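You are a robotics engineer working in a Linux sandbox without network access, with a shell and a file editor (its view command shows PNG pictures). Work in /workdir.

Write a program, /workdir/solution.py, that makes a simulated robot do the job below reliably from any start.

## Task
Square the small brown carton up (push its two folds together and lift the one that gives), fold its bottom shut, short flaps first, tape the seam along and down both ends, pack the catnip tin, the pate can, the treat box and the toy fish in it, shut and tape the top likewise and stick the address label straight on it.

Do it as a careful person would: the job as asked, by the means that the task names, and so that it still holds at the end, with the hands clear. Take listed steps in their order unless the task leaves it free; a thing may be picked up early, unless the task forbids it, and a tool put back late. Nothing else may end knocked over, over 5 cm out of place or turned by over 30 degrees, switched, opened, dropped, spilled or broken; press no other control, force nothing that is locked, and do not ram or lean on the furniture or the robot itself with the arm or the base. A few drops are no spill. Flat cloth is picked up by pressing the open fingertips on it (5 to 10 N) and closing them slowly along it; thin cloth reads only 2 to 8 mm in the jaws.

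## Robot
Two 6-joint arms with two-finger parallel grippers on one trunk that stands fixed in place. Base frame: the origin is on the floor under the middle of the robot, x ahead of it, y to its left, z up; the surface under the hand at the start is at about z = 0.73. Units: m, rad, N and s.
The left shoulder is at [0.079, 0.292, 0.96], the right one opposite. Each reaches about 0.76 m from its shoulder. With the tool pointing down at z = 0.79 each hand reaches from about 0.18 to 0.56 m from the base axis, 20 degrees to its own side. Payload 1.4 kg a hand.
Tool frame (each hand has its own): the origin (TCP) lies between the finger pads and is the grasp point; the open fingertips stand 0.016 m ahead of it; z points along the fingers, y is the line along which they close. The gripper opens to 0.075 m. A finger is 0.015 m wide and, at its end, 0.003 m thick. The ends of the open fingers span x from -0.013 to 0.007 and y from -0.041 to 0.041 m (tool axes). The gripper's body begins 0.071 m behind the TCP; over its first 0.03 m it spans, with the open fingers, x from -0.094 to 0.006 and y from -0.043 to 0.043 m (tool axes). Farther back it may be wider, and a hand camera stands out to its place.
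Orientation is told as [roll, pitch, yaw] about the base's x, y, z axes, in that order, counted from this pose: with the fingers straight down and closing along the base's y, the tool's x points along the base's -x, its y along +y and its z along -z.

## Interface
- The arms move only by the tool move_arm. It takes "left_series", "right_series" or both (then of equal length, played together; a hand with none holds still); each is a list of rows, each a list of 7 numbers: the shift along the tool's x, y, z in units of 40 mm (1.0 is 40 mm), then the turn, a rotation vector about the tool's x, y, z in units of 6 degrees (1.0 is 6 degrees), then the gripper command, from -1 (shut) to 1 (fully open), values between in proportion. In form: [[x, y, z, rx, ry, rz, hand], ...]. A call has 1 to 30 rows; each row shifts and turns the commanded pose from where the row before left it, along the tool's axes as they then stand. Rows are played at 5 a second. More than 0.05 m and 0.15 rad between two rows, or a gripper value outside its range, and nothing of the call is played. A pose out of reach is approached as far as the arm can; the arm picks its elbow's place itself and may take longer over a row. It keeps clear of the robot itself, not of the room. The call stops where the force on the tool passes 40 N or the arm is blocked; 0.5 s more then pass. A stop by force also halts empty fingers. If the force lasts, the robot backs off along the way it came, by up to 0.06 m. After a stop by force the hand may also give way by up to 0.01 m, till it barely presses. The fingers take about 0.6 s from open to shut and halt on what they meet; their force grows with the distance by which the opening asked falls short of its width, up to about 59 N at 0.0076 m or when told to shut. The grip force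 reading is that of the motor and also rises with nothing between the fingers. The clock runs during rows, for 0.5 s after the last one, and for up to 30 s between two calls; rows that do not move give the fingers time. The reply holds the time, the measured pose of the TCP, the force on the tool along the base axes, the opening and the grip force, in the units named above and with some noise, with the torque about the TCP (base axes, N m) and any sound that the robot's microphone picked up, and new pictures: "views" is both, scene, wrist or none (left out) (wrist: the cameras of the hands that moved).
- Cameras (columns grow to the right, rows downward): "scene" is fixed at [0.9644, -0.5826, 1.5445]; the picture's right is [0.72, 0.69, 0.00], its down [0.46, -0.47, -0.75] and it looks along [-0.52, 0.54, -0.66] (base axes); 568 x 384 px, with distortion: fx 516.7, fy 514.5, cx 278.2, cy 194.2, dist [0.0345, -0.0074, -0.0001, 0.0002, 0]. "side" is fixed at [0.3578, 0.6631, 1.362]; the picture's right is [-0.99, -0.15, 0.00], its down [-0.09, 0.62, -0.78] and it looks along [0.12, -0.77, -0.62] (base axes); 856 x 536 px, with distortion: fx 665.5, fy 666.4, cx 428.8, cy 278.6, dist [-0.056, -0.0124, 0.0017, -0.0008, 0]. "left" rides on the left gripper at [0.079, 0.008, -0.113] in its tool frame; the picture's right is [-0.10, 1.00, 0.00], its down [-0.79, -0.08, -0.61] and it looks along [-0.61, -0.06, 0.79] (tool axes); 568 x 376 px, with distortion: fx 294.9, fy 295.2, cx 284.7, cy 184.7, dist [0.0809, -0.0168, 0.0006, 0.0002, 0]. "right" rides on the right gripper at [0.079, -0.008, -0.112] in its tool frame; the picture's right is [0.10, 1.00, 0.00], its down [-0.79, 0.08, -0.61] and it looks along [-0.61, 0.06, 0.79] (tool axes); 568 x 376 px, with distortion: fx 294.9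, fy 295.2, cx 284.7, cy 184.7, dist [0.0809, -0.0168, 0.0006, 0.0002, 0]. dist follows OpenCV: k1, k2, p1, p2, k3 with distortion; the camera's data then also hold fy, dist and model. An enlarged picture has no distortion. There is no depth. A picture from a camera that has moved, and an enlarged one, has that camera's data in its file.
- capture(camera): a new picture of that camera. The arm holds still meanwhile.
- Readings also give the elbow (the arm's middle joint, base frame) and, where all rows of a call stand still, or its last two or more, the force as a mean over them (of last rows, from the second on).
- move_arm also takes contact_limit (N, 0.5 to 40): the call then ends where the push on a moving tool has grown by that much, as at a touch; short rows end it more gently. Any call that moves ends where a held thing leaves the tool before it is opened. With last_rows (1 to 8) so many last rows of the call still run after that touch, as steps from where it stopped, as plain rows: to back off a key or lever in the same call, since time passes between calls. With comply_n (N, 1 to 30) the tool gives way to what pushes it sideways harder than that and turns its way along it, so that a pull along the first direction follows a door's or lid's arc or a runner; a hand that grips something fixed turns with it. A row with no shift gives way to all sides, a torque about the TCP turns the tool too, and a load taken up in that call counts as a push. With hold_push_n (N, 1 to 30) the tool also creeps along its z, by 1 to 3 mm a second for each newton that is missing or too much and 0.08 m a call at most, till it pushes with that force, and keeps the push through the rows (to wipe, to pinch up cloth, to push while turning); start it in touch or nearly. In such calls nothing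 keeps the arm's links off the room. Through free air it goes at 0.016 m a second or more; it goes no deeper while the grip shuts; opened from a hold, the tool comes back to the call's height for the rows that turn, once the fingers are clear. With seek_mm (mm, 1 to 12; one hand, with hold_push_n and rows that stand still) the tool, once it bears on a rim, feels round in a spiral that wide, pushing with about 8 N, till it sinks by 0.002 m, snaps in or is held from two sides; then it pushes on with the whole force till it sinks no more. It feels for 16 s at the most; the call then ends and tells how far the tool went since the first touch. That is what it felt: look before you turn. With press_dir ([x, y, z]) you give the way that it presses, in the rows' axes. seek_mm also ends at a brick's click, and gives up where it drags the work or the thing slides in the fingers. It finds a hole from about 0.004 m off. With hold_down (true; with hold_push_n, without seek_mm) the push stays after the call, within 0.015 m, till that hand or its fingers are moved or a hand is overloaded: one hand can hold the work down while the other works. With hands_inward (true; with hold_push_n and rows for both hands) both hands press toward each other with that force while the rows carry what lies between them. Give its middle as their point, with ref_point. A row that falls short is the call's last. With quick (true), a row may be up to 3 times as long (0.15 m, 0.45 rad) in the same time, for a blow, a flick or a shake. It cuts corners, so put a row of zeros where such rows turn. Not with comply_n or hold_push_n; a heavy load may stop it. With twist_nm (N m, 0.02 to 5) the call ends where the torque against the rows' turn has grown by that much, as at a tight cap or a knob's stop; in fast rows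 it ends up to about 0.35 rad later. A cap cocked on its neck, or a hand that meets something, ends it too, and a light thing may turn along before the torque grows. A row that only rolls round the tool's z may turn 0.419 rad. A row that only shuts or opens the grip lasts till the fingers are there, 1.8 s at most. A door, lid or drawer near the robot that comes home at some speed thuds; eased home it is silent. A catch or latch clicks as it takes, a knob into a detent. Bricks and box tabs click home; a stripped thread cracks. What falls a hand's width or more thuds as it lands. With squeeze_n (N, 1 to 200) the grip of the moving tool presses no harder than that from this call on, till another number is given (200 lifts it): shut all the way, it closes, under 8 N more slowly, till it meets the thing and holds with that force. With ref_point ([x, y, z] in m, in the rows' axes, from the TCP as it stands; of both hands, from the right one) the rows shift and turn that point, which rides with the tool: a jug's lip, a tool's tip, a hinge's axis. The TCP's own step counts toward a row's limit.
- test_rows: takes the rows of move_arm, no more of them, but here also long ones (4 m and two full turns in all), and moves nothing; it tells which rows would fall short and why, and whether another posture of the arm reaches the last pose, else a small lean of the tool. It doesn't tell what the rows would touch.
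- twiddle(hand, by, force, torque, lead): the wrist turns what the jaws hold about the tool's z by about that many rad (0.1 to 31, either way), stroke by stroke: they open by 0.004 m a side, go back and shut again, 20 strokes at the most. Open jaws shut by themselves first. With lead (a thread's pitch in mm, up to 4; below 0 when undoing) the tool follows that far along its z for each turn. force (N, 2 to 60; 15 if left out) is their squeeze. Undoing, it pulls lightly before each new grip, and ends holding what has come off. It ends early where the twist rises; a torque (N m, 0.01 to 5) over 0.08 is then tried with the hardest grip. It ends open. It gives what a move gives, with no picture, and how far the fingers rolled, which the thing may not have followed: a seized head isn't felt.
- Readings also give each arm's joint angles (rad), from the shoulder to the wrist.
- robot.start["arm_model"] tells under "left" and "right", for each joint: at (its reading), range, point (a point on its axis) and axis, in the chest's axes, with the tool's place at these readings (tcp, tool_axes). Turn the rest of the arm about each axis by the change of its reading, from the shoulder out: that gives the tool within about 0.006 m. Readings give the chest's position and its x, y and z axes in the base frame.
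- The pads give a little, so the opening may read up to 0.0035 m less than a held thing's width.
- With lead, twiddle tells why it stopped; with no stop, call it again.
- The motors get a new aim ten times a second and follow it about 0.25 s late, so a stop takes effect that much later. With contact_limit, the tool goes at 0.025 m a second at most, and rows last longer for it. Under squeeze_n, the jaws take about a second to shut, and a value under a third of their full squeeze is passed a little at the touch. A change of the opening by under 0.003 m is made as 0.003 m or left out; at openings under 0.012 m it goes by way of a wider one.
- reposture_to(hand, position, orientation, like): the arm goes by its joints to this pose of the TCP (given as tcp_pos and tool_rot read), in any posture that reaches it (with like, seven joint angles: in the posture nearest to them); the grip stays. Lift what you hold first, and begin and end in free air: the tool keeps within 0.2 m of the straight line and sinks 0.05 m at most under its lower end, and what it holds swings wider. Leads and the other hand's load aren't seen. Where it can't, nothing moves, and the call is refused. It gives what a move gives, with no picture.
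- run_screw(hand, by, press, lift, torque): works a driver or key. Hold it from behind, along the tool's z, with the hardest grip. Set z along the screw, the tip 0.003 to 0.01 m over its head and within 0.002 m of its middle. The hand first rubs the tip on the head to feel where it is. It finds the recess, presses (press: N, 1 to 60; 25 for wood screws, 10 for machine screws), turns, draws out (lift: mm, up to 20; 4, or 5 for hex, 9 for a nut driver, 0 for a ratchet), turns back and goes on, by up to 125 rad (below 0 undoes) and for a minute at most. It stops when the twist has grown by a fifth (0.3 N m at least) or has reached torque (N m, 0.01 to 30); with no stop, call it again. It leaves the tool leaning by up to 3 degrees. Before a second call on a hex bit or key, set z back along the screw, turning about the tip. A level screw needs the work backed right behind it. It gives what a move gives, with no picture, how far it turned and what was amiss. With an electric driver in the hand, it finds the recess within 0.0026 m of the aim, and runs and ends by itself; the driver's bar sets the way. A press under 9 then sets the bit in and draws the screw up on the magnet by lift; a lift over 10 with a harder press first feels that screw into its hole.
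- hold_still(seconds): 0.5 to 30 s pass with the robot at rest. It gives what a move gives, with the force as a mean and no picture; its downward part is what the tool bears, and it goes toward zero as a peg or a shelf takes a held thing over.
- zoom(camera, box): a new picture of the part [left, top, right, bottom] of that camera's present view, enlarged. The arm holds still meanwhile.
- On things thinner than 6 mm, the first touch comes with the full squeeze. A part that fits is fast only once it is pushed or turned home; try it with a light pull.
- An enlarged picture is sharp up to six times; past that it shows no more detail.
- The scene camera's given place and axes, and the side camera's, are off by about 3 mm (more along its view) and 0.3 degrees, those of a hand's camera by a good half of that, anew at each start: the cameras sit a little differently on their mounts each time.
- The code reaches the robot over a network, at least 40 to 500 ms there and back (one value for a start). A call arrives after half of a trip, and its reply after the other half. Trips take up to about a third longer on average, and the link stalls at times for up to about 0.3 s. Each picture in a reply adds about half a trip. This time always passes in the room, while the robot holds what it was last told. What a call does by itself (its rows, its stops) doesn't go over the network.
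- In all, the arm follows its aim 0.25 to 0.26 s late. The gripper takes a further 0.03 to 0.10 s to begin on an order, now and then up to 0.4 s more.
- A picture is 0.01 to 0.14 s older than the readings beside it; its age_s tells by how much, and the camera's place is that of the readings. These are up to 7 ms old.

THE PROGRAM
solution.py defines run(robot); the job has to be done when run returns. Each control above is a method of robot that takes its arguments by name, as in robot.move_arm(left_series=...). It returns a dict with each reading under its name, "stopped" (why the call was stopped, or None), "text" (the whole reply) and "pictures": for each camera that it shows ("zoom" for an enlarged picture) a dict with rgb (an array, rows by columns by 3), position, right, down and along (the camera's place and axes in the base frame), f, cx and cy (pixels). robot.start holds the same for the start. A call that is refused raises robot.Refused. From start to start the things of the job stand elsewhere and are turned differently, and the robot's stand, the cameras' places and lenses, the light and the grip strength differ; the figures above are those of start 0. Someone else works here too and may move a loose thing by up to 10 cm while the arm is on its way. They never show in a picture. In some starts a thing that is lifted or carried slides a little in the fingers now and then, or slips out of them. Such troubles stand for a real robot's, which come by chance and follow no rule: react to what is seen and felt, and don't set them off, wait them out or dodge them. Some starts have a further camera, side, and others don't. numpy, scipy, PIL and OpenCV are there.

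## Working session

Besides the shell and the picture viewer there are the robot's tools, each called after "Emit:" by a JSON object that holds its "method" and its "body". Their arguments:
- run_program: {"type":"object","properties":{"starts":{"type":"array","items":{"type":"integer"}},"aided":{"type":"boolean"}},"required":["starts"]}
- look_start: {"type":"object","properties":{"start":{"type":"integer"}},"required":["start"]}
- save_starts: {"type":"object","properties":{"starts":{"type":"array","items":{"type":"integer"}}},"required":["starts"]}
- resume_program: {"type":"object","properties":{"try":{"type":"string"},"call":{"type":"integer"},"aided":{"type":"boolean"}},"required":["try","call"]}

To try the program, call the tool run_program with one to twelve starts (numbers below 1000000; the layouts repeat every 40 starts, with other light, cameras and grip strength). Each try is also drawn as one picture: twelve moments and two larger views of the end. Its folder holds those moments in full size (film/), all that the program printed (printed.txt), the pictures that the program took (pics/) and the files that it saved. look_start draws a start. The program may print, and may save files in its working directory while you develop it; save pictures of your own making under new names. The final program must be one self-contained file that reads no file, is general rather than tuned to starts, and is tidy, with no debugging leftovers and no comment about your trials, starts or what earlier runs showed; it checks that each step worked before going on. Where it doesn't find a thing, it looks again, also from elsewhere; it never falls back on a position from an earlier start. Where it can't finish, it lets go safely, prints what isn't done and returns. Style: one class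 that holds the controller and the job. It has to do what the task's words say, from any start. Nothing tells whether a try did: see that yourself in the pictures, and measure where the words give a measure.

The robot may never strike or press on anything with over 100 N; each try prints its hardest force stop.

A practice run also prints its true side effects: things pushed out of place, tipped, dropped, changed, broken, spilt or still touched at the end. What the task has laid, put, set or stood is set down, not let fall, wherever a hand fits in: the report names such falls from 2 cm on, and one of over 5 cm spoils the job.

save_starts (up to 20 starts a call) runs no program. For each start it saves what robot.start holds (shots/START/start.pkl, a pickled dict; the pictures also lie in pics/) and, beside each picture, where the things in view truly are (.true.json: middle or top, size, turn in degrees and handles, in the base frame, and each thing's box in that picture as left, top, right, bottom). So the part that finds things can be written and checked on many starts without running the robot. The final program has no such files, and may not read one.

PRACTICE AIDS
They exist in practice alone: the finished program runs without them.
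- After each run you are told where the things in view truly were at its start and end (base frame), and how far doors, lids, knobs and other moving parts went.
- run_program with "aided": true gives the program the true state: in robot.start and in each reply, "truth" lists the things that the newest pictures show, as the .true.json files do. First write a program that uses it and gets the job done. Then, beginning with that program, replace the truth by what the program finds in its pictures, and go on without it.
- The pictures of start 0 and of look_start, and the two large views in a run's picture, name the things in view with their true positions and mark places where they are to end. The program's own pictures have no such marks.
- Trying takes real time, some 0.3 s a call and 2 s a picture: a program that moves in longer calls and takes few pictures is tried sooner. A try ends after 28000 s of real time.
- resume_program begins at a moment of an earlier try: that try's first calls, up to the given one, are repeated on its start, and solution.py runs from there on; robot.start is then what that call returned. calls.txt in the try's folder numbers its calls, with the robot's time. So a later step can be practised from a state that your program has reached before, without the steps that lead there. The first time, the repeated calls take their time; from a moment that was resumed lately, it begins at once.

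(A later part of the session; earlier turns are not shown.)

View /workdir/pics/m.png

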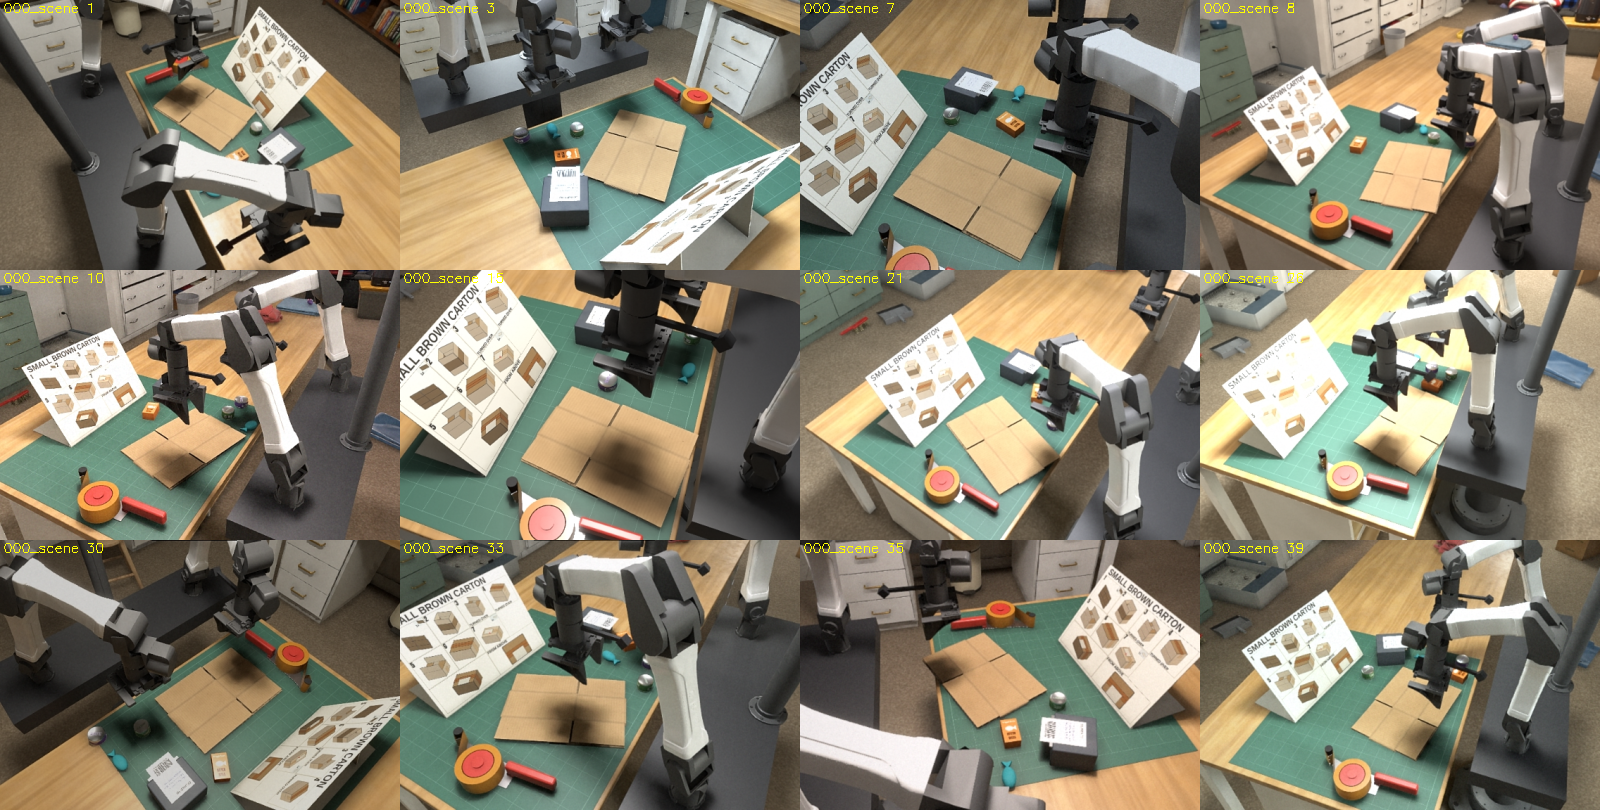

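```bash
cd /workdir && ls && wc -l src/*.py dev/*.py && cat src/00_head.py src/10_geometry.py
```

```text
build.py
dev
ed.py
f_.py
geo.py
grid.py
kin.py
last.sh
lg.py
lib.py
mock.py
mont.py
pics
runs
shots
show.sh
solution.py
src
start0
tab.py
   104 src/00_head.py
   283 src/10_geometry.py
    68 src/15_bodies.py
   102 src/20_pictures.py
   161 src/50_control.py
   112 src/55_planning.py
    42 src/60_looking.py
   188 src/70_goods.py
   462 src/75_carton.py
   128 src/80_tape.py
    84 src/85_label.py
    32 src/90_job.py
    19 dev/a1.py
    18 dev/a2.py
    24 dev/a3.py
    26 dev/a4.py
    32 dev/a5.py
    29 dev/a6.py
    24 dev/a7.py
    11 dev/a8.py
     6 dev/a9.py
    43 dev/design.py
   137 dev/devlib.py
    19 dev/draw.py
    37 dev/e1.py
     9 dev/e10.py
    20 dev/e11.py
    13 dev/e12.py
    15 dev/e13.py
    14 dev/e14.py
    15 dev/e15.py
     6 dev/e16.py
    15 dev/e17.py
    11 dev/e18.py
    13 dev/e19.py
    47 dev/e1b.py
    38 dev/e2.py
    11 dev/e20.py
     8 dev/e21.py
    21 dev/e22.py
     7 dev/e23.py
     8 dev/e24.py
    19 dev/e25.py
    16 dev/e26.py
    23 dev/e3.py
    24 dev/e4.py
    35 dev/e5.py
    23 dev/e6.py
    22 dev/e7.py
    13 dev/e8.py
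    18 dev/e9.py
    12 dev/f1.py
    12 dev/g1.py
    11 dev/ov.py
    19 dev/search1.py
    14 dev/search2.py
    30 dev/search3.py
    43 dev/search4.py
    30 dev/search5.py
    29 dev/search6.py
    26 dev/search7.py
    17 dev/search8.py
   156 dev/steps.py
    15 dev/t1.py
  3069 total
"""Erect, tape, pack, close and label a small carton with two soft arms.

All places are in a frame fixed to the grid of the cutting mat; it is square to the base frame and
within a few millimetres of it. The grid also calibrates the arms and the cameras.
"""
import contextlib
import itertools
import re

import cv2
import numpy as np
from scipy.optimize import least_squares, nnls
from scipy.spatial.distance import cdist
from scipy.spatial.transform import Rotation

LEFT, RIGHT = HANDS = ("left", "right")
SIGN = {LEFT: 1.0, RIGHT: -1.0}
OTHER = {LEFT: RIGHT, RIGHT: LEFT}
X, Y, Z = np.eye(3)
DOWN = np.diag([-1.0, 1.0, -1.0])

# Arm. The joints are azimuth, shoulder, elbow, wrist pitch, wrist yaw and roll.
UPPER_ARM, FOREARM, FOREARM_BEND, WRIST = 0.264, 0.25224, 0.24017, 0.074
WRIST_TO_TCP = np.array([0.0439, 0.0, 0.1663])
JOINT_LOW = np.array([-2.5, -1.53, 0.38, -1.53, -1.53, -2.05])
JOINT_HIGH = np.array([2.5, 2.05, 3.05, 1.53, 1.53, 2.05])
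JOINT_REACH = np.array([0.5, 0.5, 0.4, 0.27, 0.2, 0.12])
MIRROR = {LEFT: np.ones(6), RIGHT: np.array([-1.0, 1, 1, 1, -1, -1])}
PARKED = np.array([-0.1, -0.45, 1.75, 1.25, -0.3, 1.7])  # out of the way, with the camera on the work
EASY_MARGIN, EASY_GAP = 0.2, 0.02
STIFFNESS = np.array([80.0, 80.0, 80.0, 10.0, 10.0, 10.0])
FRICTION = np.array([0.0058, 0.005, 0.0025, 0.0095, 0.012, 0.011])  # rad of lag with no load
FRICTION_PER_NM = np.array([0.002, 0.0019, 0.0023, 0.006, 0.005, 0.005])
SAG = np.array([0.0, -0.0006, 0.0, -0.003, -0.0045, 0.0])
BACKLASH = np.array([0.0031, 0.0015, 0.0012, 0.0013, 0.0008, 0.0012])
FLEX = np.array([0.0007, 0.0007, 0.0006, 0.008, 0.01, 0.01])
TWIST_LIMIT = 0.15  # the readings follow the arm's base error only up to this change of a joint
TIP, FULL_OPENING = 0.016, 0.075
LINK_RADIUS, LINK_BERTH = 0.042, 0.03
FINGER_BALLS = 0.001 * np.array([
    (-1, 1, 12, 4), (-3, 1, 1, 7), (-2, 4, -18, 8), (-13, 4, -20, 8), (-5, 9, -42, 11), (-26, 8, -47, 11),
    (-7, 19, -66, 14), (-45, 19, -67, 13), (-82, 18, -69, 11)])
BODY_BALLS = 0.001 * np.array([
    (-3, 43, -79, 13), (-3, -43, -79, 13), (-85, 43, -79, 13), (-85, -43, -79, 13), (-8, 0, -83, 15),
    (-80, 0, -92, 19), (-44, 35, -81, 13), (-44, -35, -81, 13),
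    (-44, 0, -105, 33), (-44, 0, -138, 32), (-44, 0, -170, 33), (25, 5, -118, 9), (58, 7, -123, 9), (92, 9, -130, 18)])
HAND_BALLS, LINK_BALLS = 2 * len(FINGER_BALLS) + len(BODY_BALLS), 13
SURVEY = np.array([  # postures of the left arm for looking over the bench; the right arm mirrors them
    (-0.5, 0.7, 1.0, 1.4, 0.3, -0.4), (-0.3, 0.9, 0.6, 1.3, -0.5, -0.4), (-0.1, 0.0, 2.3, 0.3, -0.5, 0.5),
    (-0.2, -0.1, 2.4, 0.2, -0.2, 0.3), (-0.1, 0.5, 1.8, 0.1, -0.7, -0.8), (-0.1, 0.7, 1.4, 1.3, -1.1, -1.6),
    (0.3, 0.7, 1.5, 1.3, -1.0, -1.3), (0.2, 0.7, 1.3, 1.4, -0.4, -1.4), (-0.5, 0.9, 0.9, 1.4, 0.5, 1.5),
    (-0.4, 0.8, 0.9, 1.3, 0.2, 1.8), (-0.7, 0.2, 2.2, 0.6, 0.8, 1.6), (-0.7, 0.0, 2.5, 0.0, 0.5, 1.8)])

# Bench.
MAT, GRID = 0.732, 0.05
WORK_CENTRE = np.array([0.45, 0.0, 0.85])

# Carton.
CARTON = "carton"
LENGTH, WIDTH, BOARD, FLAP, SLOT = 0.21, 0.15, 0.0035, 0.076, 0.002
LONG_HINGE, SHORT_HINGE = 0.0507, 0.047
SQUARE = np.pi / 2
LONG, SHORT = 0, 1
SPRING_BACK, SETTING = 0.59, 6  # a crease keeps this part of the angle at which it is held for so many seconds
FLAP_SQUEEZE = 25
FOLD_OPENING = {LEFT: 0.0, RIGHT: 0.0093}
FOLD_FORCE = (0.21, 0.35, 0.52, 0.79, 1.05, 1.31, 1.57, 1.83), (18, 15, 12, 9, 7, 6, 5, 4)  # by the walls' angle
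TAPING_PLACE = (0.4, 0.05), (0.4, 0.55, 0.28)

# Goods, each in a frame at the middle of its foot with x along its length.
TIN, CAN, BOX, FISH = "catnip tin", "pate can", "treat box", "toy fish"
SIZE = {TIN: (0.048, 0.048, 0.036), CAN: (0.053, 0.053, 0.03), BOX: (0.075, 0.045, 0.032), FISH: (0.074, 0.034, 0.022)}
# Their places along and across the carton leave the short flaps room to be creased. Then come the way that each
# slides up to its neighbour, and the tool's tilt.
STOWAGE = {FISH: (0.058, -0.031, 0, 0.3), BOX: (-0.016, -0.031, 0.013, 0.15),
           TIN: (-0.025, 0.032, 0.003, 0.15), CAN: (0.028, 0.032, -0.011, 0.15)}
PACKING_LEAN, PACKING_PLACE = 0.22, ((0.42, -0.02), (-0.9, -0.75, -1.05))
ROUND = TIN, CAN
SOFT_SQUEEZE, HOVER = 10, 0.06

# Tape gun, in a frame at the middle of its handle with x toward the roller and z along the roll's axis.
GUN = "tape gun"
ROLL, ROLLER, ROLLER_RADIUS = np.array([0.13, 0.027, 0]), np.array([0.238, -0.033, 0]), 0.012
GUN_BALANCE, GUN_HEIGHT = np.array([0.108, 0.015, 0]), 0.029
GUN_BALLS = 0.001 * np.array([(-45, 0, 0, 17), (-15, 0, 0, 17), (110, 7, 0, 34), (150, 7, 0, 34), (110, 47, 0, 34),
                              (150, 47, 0, 34), (195, -5, 0, 28), (232, -25, 14, 20), (232, -25, -14, 20)])

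# The seam's frame lies on the middle of the closed end. The roller's way is counted from there.
SEAM = np.array([[1, 0, 0, 0], [0, 1, 0, 0], [0, 0, 1, LONG_HINGE + BOARD / 2], [0, 0, 0, 1]])
SEAM_END = LENGTH / 2 + BOARD
HANDOVER, CORNER, TAPE_RUN = -0.05, SEAM_END + ROLLER_RADIUS * SQUARE / 2, 0.18
ROLLER_FORCE = 5

LABEL, FEEDER, CARD = "address label", "label feeder", "instruction card"
WEIGHT = {TIN: 0.3, CAN: 0.8, BOX: 0.4, FISH: 0.1, GUN: 4.0, LABEL: 0.0}
LABEL_ASIDE = 0.033
HELD_BALLS = {GUN: GUN_BALLS, LABEL: np.array([(x, y, -0.01 - x / 3, 0.02) for x in (0, 0.04) for y in (-0.02, 0.02)])}
GRIPPED = {GUN: 0.022, LABEL: 0.0, **{name: size[1] for name, size in SIZE.items()}}
PARTS = {  # boxes that cover a thing: middle and half size
    **{name: [((0, 0, size[2] / 2), np.divide(size, 2))] for name, size in SIZE.items()},
    GUN: [((0.005, 0, 0), (0.065, 0.011, 0.015)), (ROLL, (0.053, 0.053, 0.029)), ((0.218, -0.015, 0), (0.033, 0.03, 0.029))],
    LABEL: [((0, 0, 0), (0.057, 0.038, 0.001))],
    FEEDER: [((0, 0, 0.037), (0.059, 0.06, 0.037))],
    CARD: [((0.015 + 0.03 * step, 0, 0.03 + 0.06 * step), (0.015, 0.21, 0.03)) for step in range(4)]}


class Trouble(Exception):
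    """A step of the job could not be done."""


def require(condition, complaint):
    if not condition:
        raise Trouble(complaint)


# ---------------------------------------------------------------- geometry

def vec(*values):
    return np.array(values, float)


def unit(v):
    return np.asarray(v, float) / np.linalg.norm(v)


def heading(angle):
    return vec(np.cos(angle), np.sin(angle), 0)


def wrap(angle, period=2 * np.pi):
    return (angle + period / 2) % period - period / 2


def rot(v):
    return cv2.Rodrigues(np.asarray(v, float))[0]


def rotvec(R):
    return Rotation.from_matrix(R).as_rotvec()


def pose(p=(0, 0, 0), R=np.eye(3)):
    T = np.eye(4)
    T[:3, :3], T[:3, 3] = R, p
    return T


def level(x, y, z, yaw):
    return pose((x, y, z), rot(yaw * Z))


def yaw_of(T):
    return np.arctan2(T[1, 0], T[0, 0])


def inverse(T):
    return pose(-T[:3, :3].T @ T[:3, 3], T[:3, :3].T)


def apply(T, points):
    return np.asarray(points, float) @ T[:3, :3].T + T[:3, 3]


def shifted(T, by):
    return pose(T[:3, 3] + by, T[:3, :3])


def blend(A, B, t):
    turn = rotvec(A[:3, :3].T @ B[:3, :3])
    return pose(A[:3, 3] + t * (B - A)[:3, 3], A[:3, :3] @ rot(t * turn))


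def apart(A, B):
    """Distance and angle between two poses."""
    cosine = (np.trace(A[:3, :3].T @ B[:3, :3]) - 1) / 2
    return np.linalg.norm((A - B)[:3, 3]), np.arccos(np.clip(cosine, -1, 1))


def tool(tip, along, closing):
    """Tool pose with the fingertips at `tip`, the fingers `along` and the jaws `closing`."""
    z = unit(along)
    x = unit(np.cross(closing, z))
    return pose(tip - TIP * z, np.stack([x, np.cross(z, x), z], 1))


def pad_on(hand, point, across, tilt, lean, opening):
    """Tool pose with the end of the outer finger's pad on `point`, for two hands that face each other.

    `across` runs from the right hand to the left. The fingers `tilt` toward the other hand and `lean` ahead.
    """
    along = -SIGN[hand] * across * np.sin(tilt) - rot(-lean * across) @ Z * np.cos(tilt)
    return tool(point, along, across) @ pose((0.002, -SIGN[hand] * opening / 2, 0))


def grasp_on(name, yaw, tilt=0.0, lean=0.0):
    """Tool pose in the frame of one of the goods. The camera is toward `yaw`; `tilt` raises it."""
    R = rot(yaw * Z) @ rot(lean * X) @ rot(-tilt * Y) @ rot(np.pi * X)
    return pose(max(SIZE[name][2] - 0.014, 0.011) * Z, R) @ pose((0.002, 0, -0.008))


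def grasp_yaws(name):
    return np.arange(0, 2 * np.pi, np.pi / 9 if name in ROUND else np.pi)


def hovering(T):
    return [T, shifted(T, HOVER * Z)]


def stowed(name):
    """The poses of one of the goods and of the tool that sets it down, in the upright carton's frame."""
    along, across, _, tilt = STOWAGE[name]
    place = pose((along, across, BOARD / 2 - SHORT_HINGE))
    grasp = grasp_on(name, np.pi * (along < 0), tilt, PACKING_LEAN * np.sign(along * across))
    return place, shifted(place @ grasp, PACKING_LEAN * GRIPPED[name] / 3 * Z)


def fold_pose(K, first, hand, shear, skew):
    """Tool pose with a fingertip's edge on a fold of the lying carton, as its walls go from `first` to `shear`.

    The left fold stays on the mat and slides toward the right one, which rises.
    """
    along, inward = K[:3, 0], rot(skew * Z) @ K[:3, 0] * SIGN[hand]
    slid = 0.6 * WIDTH * (np.cos(first) - max(np.cos(shear), 0)) - (LENGTH + WIDTH * np.cos(first)) / 2
    point, tilt = np.r_[K[:2, 3], MAT + BOARD] + slid * along, max(0.55, (shear - 1.05) * (hand == LEFT))
    if hand == RIGHT:
        point += (LENGTH + WIDTH * np.cos(shear)) * along + (WIDTH * np.sin(shear) - 0.0007) * Z
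    T = tool(point, inward * np.sin(tilt) - Z * np.cos(tilt), -SIGN[hand] * inward) @ pose(0.002 * X)
    return shifted(T, -(0.003 + FOLD_OPENING[hand] / 2) * (inward * np.cos(tilt) + Z * np.sin(tilt)))


def gun_grasp(flipped):
    """Tool pose in the gun's frame; flipped, the camera is toward the roller."""
    return pose((0.05 if flipped else 0.04, 0, -0.009), DOWN @ rot(flipped * np.pi * Z))


def gun_at(run, tilt=None):
    """The gun's pose in the seam's frame once its roller has `run` so far past the middle, and the normal there.

    The handle tilts ahead toward the far end, so that the blade keeps off the tape.
    """
    turn = np.sign(run) * np.clip((abs(run) - SEAM_END) / ROLLER_RADIUS, 0, SQUARE)
    normal = vec(np.sin(turn), 0, np.cos(turn))
    touch = vec(np.clip(run, -SEAM_END, SEAM_END), 0, min(0, SEAM_END + ROLLER_RADIUS * SQUARE - abs(run)))
    R = rot((tilt or np.interp(run, (0, 0.1), (0.1, 0.88))) * Y) @ np.stack([-Z, -X, Y], 1)
    return pose(touch + ROLLER_RADIUS * normal - R @ ROLLER, R), normal


def label_grasp(skew, pitch, flip):
    """Tool pose in the label's frame that pinches its free end, or a corner there if the fingers are skewed."""
    tip = vec(-0.017, -0.026 * np.clip(skew / 0.6, -1, 1), 0)
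    return pose(-0.028 * X, rot(pitch * Y)) @ tool(tip, heading(skew), flip * Z) @ pose(0.002 * X)


def press_pose(along, across, bearing, tilt):
    """Tool pose in the seam's frame with both fingertips on the carton's top."""
    return level(along, across, 0, bearing) @ tool(0 * Z, X * np.sin(tilt) - Z * np.cos(tilt), Y)


# ---------------------------------------------------------------- kinematics

def chain(hand, q):
    """Tool pose, and a point on each joint's axis with that axis."""
    out, across = heading(q[0]), heading(q[0] + np.pi / 2)

    def link(angle):
        return out * np.sin(angle) + Z * np.cos(angle)

    base = vec(0.06, 0.3 * SIGN[hand], 0.96)
    shoulder = base + 0.02 * out
    elbow = shoulder + UPPER_ARM * link(q[1])
    wrist = elbow + FOREARM * link(q[1] + q[2] - FOREARM_BEND)
    ahead, hinge = link(q[1:4].sum()), link(q[1:4].sum() - np.pi / 2)
    centre = wrist + WRIST * ahead
    z = ahead * np.cos(q[4]) + across * np.sin(q[4])
    side = across * np.cos(q[4]) - ahead * np.sin(q[4])
    c, s = np.cos(q[5]), np.sin(q[5])
    R = np.stack([side * s - hinge * c, side * c + hinge * s, z], 1)
    return (pose(centre + R @ WRIST_TO_TCP, R),
            np.array([base, shoulder, elbow, wrist, centre, centre]),
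            np.array([Z, across, across, across, hinge, z]))


def joints_for(hand, T):
    """Joint angles for a tool pose; they lie outside their ranges where it is out of reach."""
    R = T[:3, :3]
    centre = T[:3, 3] - R @ WRIST_TO_TCP - vec(0.06, 0.3 * SIGN[hand], 0.96)
    azimuth = np.arctan2(centre[1], centre[0])
    out, across = heading(azimuth), heading(azimuth + np.pi / 2)
    pitch = np.arctan2(R[:, 2] @ out, R[2, 2]) % (2 * np.pi)
    hinge = Z * np.sin(pitch) - out * np.cos(pitch)
    r, h = centre @ out - 0.02 - WRIST * np.sin(pitch), centre[2] - WRIST * np.cos(pitch)
    c = (r * r + h * h - UPPER_ARM ** 2 - FOREARM ** 2) / (2 * UPPER_ARM * FOREARM)
    bend = np.arccos(max(c, -1)) if c < 1 else -np.sqrt(2 * (c - 1))
    shoulder = np.arctan2(r, h) - np.arctan2(FOREARM * np.sin(bend), UPPER_ARM + FOREARM * np.cos(bend))
    elbow = bend + FOREARM_BEND
    return vec(azimuth, shoulder, elbow, pitch - shoulder - elbow,
               np.arcsin(np.clip(R[:, 2] @ across, -1, 1)), np.arctan2(R[:, 1] @ hinge, -R[:, 0] @ hinge))


def joint_margins(q):
    """How far each joint is from its limits. Near full stretch the elbow counts by the reach that is left."""
    margins = np.minimum(q - JOINT_LOW, JOINT_HIGH - q)
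    bend = q[2] - FOREARM_BEND
    margins[2] = min(margins[2], bend * abs(bend) - (JOINT_LOW[2] - FOREARM_BEND) ** 2)
    return margins


def joint_margin(q):
    return joint_margins(q).min()


def jacobian(hand, q, point=(0, 0, 0)):
    """Motion of a point of the tool, and the tool's turn, for each joint."""
    T, points, axes = chain(hand, q)
    return np.vstack([np.cross(axes, apply(T, point) - points).T, axes.T])


def own_weight(hand, q):
    """Torque of the arm's own weight on each joint."""
    _, p, axes = chain(hand, q)
    centres = np.array([p[0], (p[1] + p[2]) / 2, (p[2] + p[3]) / 2, (p[3] + p[4]) / 2 + 0.03 * axes[4],
                        p[4], p[4] + 0.08 * axes[5]])
    weights = 9.81 * np.triu(np.tile([0, 1.3, 0.95, 0.45, 0.4, 0.65], (6, 1)))
    moments = weights @ centres - weights.sum(1)[:, None] * p
    return axes[:, 1] * moments[:, 0] - axes[:, 0] * moments[:, 1]


def base_error(hand, q, twist):
    """The shift and turn of the whole arm that its readings leave out in this posture."""
    speed = np.r_[twist[:3] + np.cross(twist[3:], chain(hand, q)[0][:3, 3] - WORK_CENTRE), twist[3:]]
    J = jacobian(hand, q)
    change = abs(J.T @ np.linalg.solve(J @ J.T + 1e-6 * np.eye(6), speed)).max()
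    part = twist * TWIST_LIMIT / max(change, TWIST_LIMIT)
    return pose(WORK_CENTRE + part[:3], rot(part[3:])) @ pose(-WORK_CENTRE)


def link_errors(hand, q, errors):
    return errors[:6] + FLEX * (1 + errors[15]) * own_weight(hand, q)


def true_pose(hand, q, errors):
    """Tool pose at joint readings q. The errors are joint offsets, base twist, shift and extra flex."""
    return pose(errors[12:15]) @ base_error(hand, q, errors[6:12]) @ chain(hand, q + link_errors(hand, q, errors))[0]


def true_joints(hand, T, errors):
    """Joint readings at which the tool truly has this pose."""
    T = shifted(T, -errors[12:15])
    q = joints_for(hand, shifted(T, -errors[6:9])) - errors[:6]
    for _ in range(3):
        q = joints_for(hand, inverse(base_error(hand, q, errors[6:12])) @ T) - link_errors(hand, q, errors)
    return q


def fit_arm(hand, sights, mount, grid_shift):
    """An arm's errors and its camera's mount, from joint readings with camera poses on the grid."""
    spread = np.r_[0.01, 0.015, 0.015, 0.07, 0.07, 0.07, [0.02] * 3, [0.012] * 3, 0.006, 0.006, 0.003, 0.3,
                   [0.0017] * 3, [0.003] * 3]
    usual = np.r_[np.zeros(12), grid_shift, np.zeros(7)]
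    floor = np.diag([0.0025] * 3 + [0.0006] * 3) ** 2
    weights = [np.linalg.inv(np.linalg.cholesky(np.linalg.inv(information) + floor)) for _, _, information in sights]

    def mounted(x):
        return pose(x[16:19]) @ mount @ pose(R=rot(x[19:]))

    def misfit(x, rough):
        rows = []
        for (q, camera, _), weight in zip(sights, weights):
            T = true_pose(hand, q, x)
            model = T @ mounted(x)
            turn, slip = rotvec(camera[:3, :3] @ model[:3, :3].T), (camera - model)[:3, 3]
            if rough:
                unread = (T - chain(hand, q)[0])[:3, 3] - grid_shift
                rows.append(np.r_[turn / 0.005, unread[:2] / 0.012, slip[2] / 0.002])
            else:
                rows.append(weight @ np.r_[turn, wrap(slip[:2], GRID), slip[2]])
        return np.r_[np.ravel(rows), (x - usual) / spread]

    x = usual
    for rough, loss in ((True, "soft_l1"), (False, "soft_l1"), (False, "cauchy")):
        x = least_squares(misfit, x, args=(rough,), loss=loss, f_scale=2, x_scale=spread, max_nfev=30).x
    return x[:16], mounted(x)


def read_pose(reply, hand):
    turn = Rotation.from_euler("xyz", reply[hand + "_tool_rot"]).as_matrix()
    return pose(reply[hand + "_tcp_pos"], turn @ DOWN)
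```

```bash
cd /workdir && cat src/15_bodies.py src/20_pictures.py src/60_looking.py src/90_job.py
```

```text
# ---------------------------------------------------------------- bodies
# Arms and what they hold are balls (x, y, z, radius); other things are boxes (pose, half size).

def hand_balls(hand, opening):
    """Balls that cover a gripper and its camera, in the tool's frame, fingertips first."""
    finger = FINGER_BALLS + vec(0, opening / 2, 0, 0)
    return np.vstack([np.stack([finger, finger * vec(1, -1, 1, 1)], 1).reshape(-1, 4),
                      BODY_BALLS * vec(1, SIGN[hand], 1, 1)])


def placed(T, balls):
    return np.column_stack([apply(T, balls[:, :3]), balls[:, 3]])


def arm_balls(hand, q, carried):
    """Balls that cover an arm in posture q, with those that its tool carries first."""
    T, points, axes = chain(hand, q)
    steps = np.arange(6)[:, None] / 5
    links = np.vstack([points[4] + np.outer((0.045, 0.072), axes[4]), points[3] + steps * (points[2] - points[3]),
                       points[2] + steps[1:] * (points[1] - points[2])])
    return np.vstack([placed(T, carried), np.column_stack([links, [0.034] * 2 + [LINK_RADIUS] * 11])])


def ball_gaps(balls, boxes):
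    """The gaps from each of the stacked boxes to each ball."""
    frames, halves = boxes
    beyond = abs((balls[None, :, :3] - frames[:, None, :3, 3]) @ frames[:, :3, :3]) - halves[:, None]
    return np.linalg.norm(np.maximum(beyond, 0), axis=2) + np.minimum(beyond.max(2), 0) - balls[:, 3]


def stacked(boxes):
    return [np.array(part) for part in zip(*boxes)]


def box_corners(boxes):
    signs = np.array(list(itertools.product((-1, 1), repeat=3)))
    return np.array([apply(T, signs * half) for T, half in boxes])


def outline(length, width, height):
    """Points round a level rectangle, as balls of no size."""
    x, y = (np.linspace(-size / 2, size / 2, 2 + int(size / 0.025)) for size in (length, width))
    return np.array([(a, b, height, 0) for a in x for b in y if abs(a) == length / 2 or abs(b) == width / 2])


def gap_between(a, b):
    """The gap between two arms, less the berth that the robot itself keeps round their links."""
    radii = [balls[:, 3] + LINK_BERTH * (balls[:, 3] == LINK_RADIUS) for balls in (a, b)]
    return np.min(cdist(a[:, :3], b[:, :3]) - radii[0][:, None] - radii[1])


def carton_panels(K, shear, flaps):
    """The four walls, then the flaps of the end that is worked on, then the other flaps; long and short in turn.

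    K has x along the long walls and z toward the end that is worked on. A panel's y points out of the carton.
    """
    c, s = np.cos(shear), np.sin(shear)
    long = level(-WIDTH / 2 * c, -WIDTH / 2 * s - BOARD / 2, 0, np.pi), LENGTH / 2, LONG_HINGE
    short = level(LENGTH / 2 + BOARD / 2 * s, -BOARD / 2 * c, 0, np.pi + shear), WIDTH / 2, SHORT_HINGE
    sides = [(K @ half_turn @ T, half, hinge) for half_turn in (np.eye(4), np.diag([-1.0, -1, 1, 1]))
             for T, half, hinge in (long, short)]
    panels = [(T, vec(half, BOARD / 2, hinge)) for T, half, hinge in sides]
    for end, angles in zip((1, -1), flaps):
        panels += [(T @ pose(end * hinge * Z, rot(end * angle * X)) @ pose(end * FLAP / 2 * Z),
                    vec(half - SLOT, BOARD / 2, FLAP / 2)) for (T, half, hinge), angle in zip(sides, angles)]
    return panels


# ---------------------------------------------------------------- pictures

def stated_pose(picture):
    axes = np.stack([picture["right"], picture["down"], picture["along"]], 1)
    return pose(picture["position"], Rotation.from_matrix(axes).as_matrix())


def rays(picture, pixels):
    """Rays through pixels, in the camera's axes."""
    lens = np.array([[picture["f"], 0, picture["cx"]], [0, picture.get("fy", picture["f"]), picture["cy"]],
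                     [0, 0, 1]])
    xy = cv2.undistortPoints(np.asarray(pixels, float).reshape(-1, 1, 2), lens,
                             np.asarray(picture.get("dist", np.zeros(5)), float)).reshape(-1, 2)
    return np.c_[xy, np.ones(len(xy))]


def project(picture, points):
    """Pixels of points; those behind or far beside the camera fall outside the picture."""
    p = apply(inverse(picture["pose"]), points)
    depth = np.maximum(p[..., 2], 1e-4)
    x, y = p[..., 0] / depth, p[..., 1] / depth
    k1, k2, p1, p2 = picture.get("dist", np.zeros(5))[:4]
    x, y = np.clip(x, -4, 4), np.clip(y, -4, 4)
    r2 = np.minimum(x * x + y * y, 2.0)
    gain = 1 + k1 * r2 + k2 * r2 * r2
    u = x * gain + 2 * p1 * x * y + p2 * (r2 + 2 * x * x)
    v = y * gain + 2 * p2 * x * y + p1 * (r2 + 2 * y * y)
    return np.stack([picture["f"] * u + picture["cx"], picture.get("fy", picture["f"]) * v + picture["cy"]], -1)


def mat_mask(rgb):
    hue, sat, val = cv2.split(cv2.cvtColor(cv2.GaussianBlur(rgb, (0, 0), 1.2), cv2.COLOR_RGB2HSV))
    return ((hue > 52) & (hue < 90) & (sat > 30) & (sat < 190) & (val > 25)).astype(np.uint8)


def grid_ridges(picture):
    """Rays to points on the mat's lines, and the normal of the plane through each bit of line."""
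    mask = cv2.morphologyEx(mat_mask(picture["rgb"]), cv2.MORPH_CLOSE, np.ones((3, 3)))
    mask = cv2.erode(mask, np.ones((9, 9)), borderValue=0) > 0
    if mask.sum() < 500:
        return None
    grey = cv2.GaussianBlur(np.log(picture["rgb"].astype(np.float32).sum(2) + 20), (0, 0), 1.3)
    gx, gy = (cv2.Sobel(grey, cv2.CV_32F, *order) / 8 for order in ((1, 0), (0, 1)))
    xx, yy, xy = (cv2.Sobel(grey, cv2.CV_32F, *order) / 4 for order in ((2, 0), (0, 2), (1, 1)))
    a, b, c = (cv2.GaussianBlur(term * mask, (0, 0), 3.5)
               for term in (xx * xx + xy * xy, xy * (xx + yy), yy * yy + xy * xy))
    angle = np.arctan2(2 * b, a - c) / 2
    nx, ny = np.cos(angle), np.sin(angle)
    curve = xx * nx * nx + 2 * xy * nx * ny + yy * ny * ny
    step = -(gx * nx + gy * ny) / np.minimum(curve, -1e-6)
    noise = np.median(np.abs(xx + yy - curve)[mask])
    on = mask & (curve < -max(4 * noise, 0.002)) & (abs(step) < 0.55) & (np.hypot(2 * b, a - c) > (a + c) / 2)
    if on.sum() < 150:
        return None
    pixels = np.argwhere(on)[:, ::-1] + np.c_[nx[on], ny[on]] * step[on][:, None]
    to_points = rays(picture, pixels)
    normals = np.cross(to_points, rays(picture, pixels + np.c_[-ny[on], nx[on]]))
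    return to_points, normals / np.linalg.norm(normals, axis=1)[:, None]


def pose_on_grid(picture, guess, pivot):
    """Camera pose that puts the mat's lines on multiples of GRID, and its information matrix.

    The guess may be turned some degrees about `pivot`; the nearest grid cell is taken.
    """
    ridges = grid_ridges(picture)
    if ridges is None:
        return None
    to_points, normals = ridges
    R, each = guess[:3, :3], np.arange(len(normals))
    for scale in (0.15, 0.1, 0.07, 0.05, 0.04, 0.03, 0.03):
        n = normals @ R.T
        runs = np.argmin(abs(n[:, :2]), 1)
        error, slope = n[each, runs], np.cross(n, np.eye(3)[runs])
        weight = (abs(n[each, 1 - runs]) > 0.3) / (1 + (error / scale) ** 2) ** 2
        R = rot(np.linalg.solve(slope.T @ (slope * weight[:, None]) + np.eye(3) / 2, -slope.T @ (weight * error))) @ R
    steep = -(to_points @ R.T)[:, 2] / np.linalg.norm(to_points, axis=1)
    keep = (abs(error) < 0.12) & (steep > 0.35)
    to_points, axis, steep, each = to_points[keep], 1 - runs[keep], steep[keep], np.arange(keep.sum())
    if min((axis == 0).sum(), (axis == 1).sum()) < 50:
        return None
    eye = pivot + R @ guess[:3, :3].T @ (guess[:3, 3] - pivot)
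    d = to_points @ R.T
    heights = eye[2] - MAT + np.arange(-0.03, 0.03, 0.001)
    waves = np.exp(2j * np.pi / GRID * (eye[axis] - heights[:, None] * d[each, axis] / d[:, 2])) * steep ** 2
    phases = np.array([waves[:, axis == a].sum(1) for a in (0, 1)])
    best = np.argmax(abs(phases).sum(0))
    eye = np.r_[eye[:2] - np.angle(phases[:, best]) * GRID / (2 * np.pi), MAT + heights[best]]
    for scale in (6, 4, 3, 2, 1.5, 1, 0.7, 0.7, 0.7):
        d, height = to_points @ R.T, eye[2] - MAT
        aside = np.round((eye[axis] - height * d[each, axis] / d[:, 2]) / GRID) * GRID - eye[axis]
        n = (np.eye(3)[axis] * height + np.outer(aside, Z)) / np.hypot(height, aside)[:, None]
        gain = picture["f"] / np.linalg.norm((n @ R)[:, :2], axis=1)
        error = (n * d).sum(1) * gain
        slope = np.c_[np.cross(d, n), -n * d[:, 2:] / height] * gain[:, None]
        weight = 1 / (1 + (error / scale) ** 2) ** 2
        information = slope.T @ (slope * weight[:, None]) + np.eye(6)
        step = np.linalg.solve(information, -slope.T @ (weight * error))
        R, eye = rot(step[:3]) @ R, eye + step[3:]
    return (pose(eye, R), information) if np.mean(abs(error) < 1) > 0.75 else None

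    # ------------------------------------------------------------ looking and calibrating

    def look(self, hand):
        """A picture of a hand's camera with its true pose."""
        self.stay(hand, views="wrist")
        return dict(self.reply["pictures"][hand], pose=self.here(hand) @ self.mount[hand], camera=hand)

    def viewpoint(self, hand, eye, target):
        """An easy tool pose that has the camera at `eye` and `target` in view beyond the fingers."""
        sight = unit(np.subtract(target, eye))
        poses = []
        for angle in np.arange(0, 2 * np.pi, 0.15):
            R = rot(angle * sight) @ tool(Z, sight, np.cross(sight, X + Z))[:3, :3] @ rot(0.35 * Y)
            poses.append(pose(eye - R @ self.mount[hand][:3, 3], R))
        return max(poses, key=lambda T: min(self.margin(hand, T), 0.25)
                   - 0.02 * np.linalg.norm(joints_for(hand, T) - self.goal[hand]))

    def calibrate(self):
        """Look over the bench from many postures and fit each arm's errors to the mat's grid."""
        self.opening = {h: 0.0 for h in HANDS}
        sights, pictures = {h: [] for h in HANDS}, []
        for left, right in zip(SURVEY, SURVEY[::-1] * MIRROR[RIGHT]):
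            self.turn_joints(left=left, right=right)
            for hand in HANDS:
                picture = self.look(hand)
                pictures.append((picture, hand, self.joints(hand)))
                found = pose_on_grid(picture, picture["pose"], self.here(hand)[:3, 3])
                if found:
                    sights[hand].append((self.joints(hand), *found))
        self.sights = sights  #dev
        if min(map(len, sights.values())) < 4:
            raise Trouble("the mat's grid is not seen well enough to calibrate the arms")
        self.fit_arms(sights)
        return [dict(p, pose=true_pose(h, q, self.errors[h]) @ self.mount[h]) for p, h, q in pictures]

    def fit_arms(self, sights):
        slips = [(camera @ inverse(self.mount[h]) - chain(h, q)[0])[:2, 3] for h in HANDS for q, camera, _ in sights[h]]
        self.grid_shift = np.r_[np.angle(np.exp(2j * np.pi / GRID * np.array(slips)).sum(0)) * GRID / (2 * np.pi), 0]
        for hand in HANDS:
            self.errors[hand], self.mount[hand] = fit_arm(hand, sights[hand], self.mount[hand], self.grid_shift)
            self.note("calibration", hand, len(sights[hand]), (self.errors[hand] * 1000).round(), self.grid_shift, np.array([np.linalg.norm(wrap((true_pose(hand, q, self.errors[hand]) - c @ inverse(self.mount[hand]))[:3, 3], GRID)) * 1000 for q, c, _ in sights[hand]]).round(1))  #dev

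    # ------------------------------------------------------------ the job

    def back_off(self, park=True):
        """Take the hands off what they press or pinch, set down what they carry and park them."""
        working = [h for h in HANDS if h in self.push or CARTON in self.solids
                   and ball_gaps(self.balls(h), stacked(self.solids[CARTON])).min() < 0.004]
        self.push.clear()
        if working:
            self.opening.update({h: max(self.opening[h], 0.012) for h in working})
            self.move(0.08, **{h: [self.here(h), shifted(self.here(h) @ pose(-0.02 * Z), 0.03 * Z)] for h in working})
        for hand in sorted(HANDS, key=lambda h: h in self.carried):
            if hand in self.carried and self.carried[hand][0] != LABEL:
                self.put_down(hand, self.things[self.carried[hand][0]])
            if park:
                self.park(hand)
        while self.mislaid:
            self.find(self.mislaid.pop())

    def achieve(self, done, act, tries=4, park=True):
        """Act until a check shows that a step is done."""
        complaint = "repeated tries had no effect"
        for _ in range(tries):
            if done():
                return
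            for action in (act, lambda: self.back_off(park)):
                try:
                    action()
                except (Trouble, self.robot.Refused) as trouble:
                    complaint = str(trouble)
                    self.troubled(complaint)  #dev
        require(done(), complaint)
```

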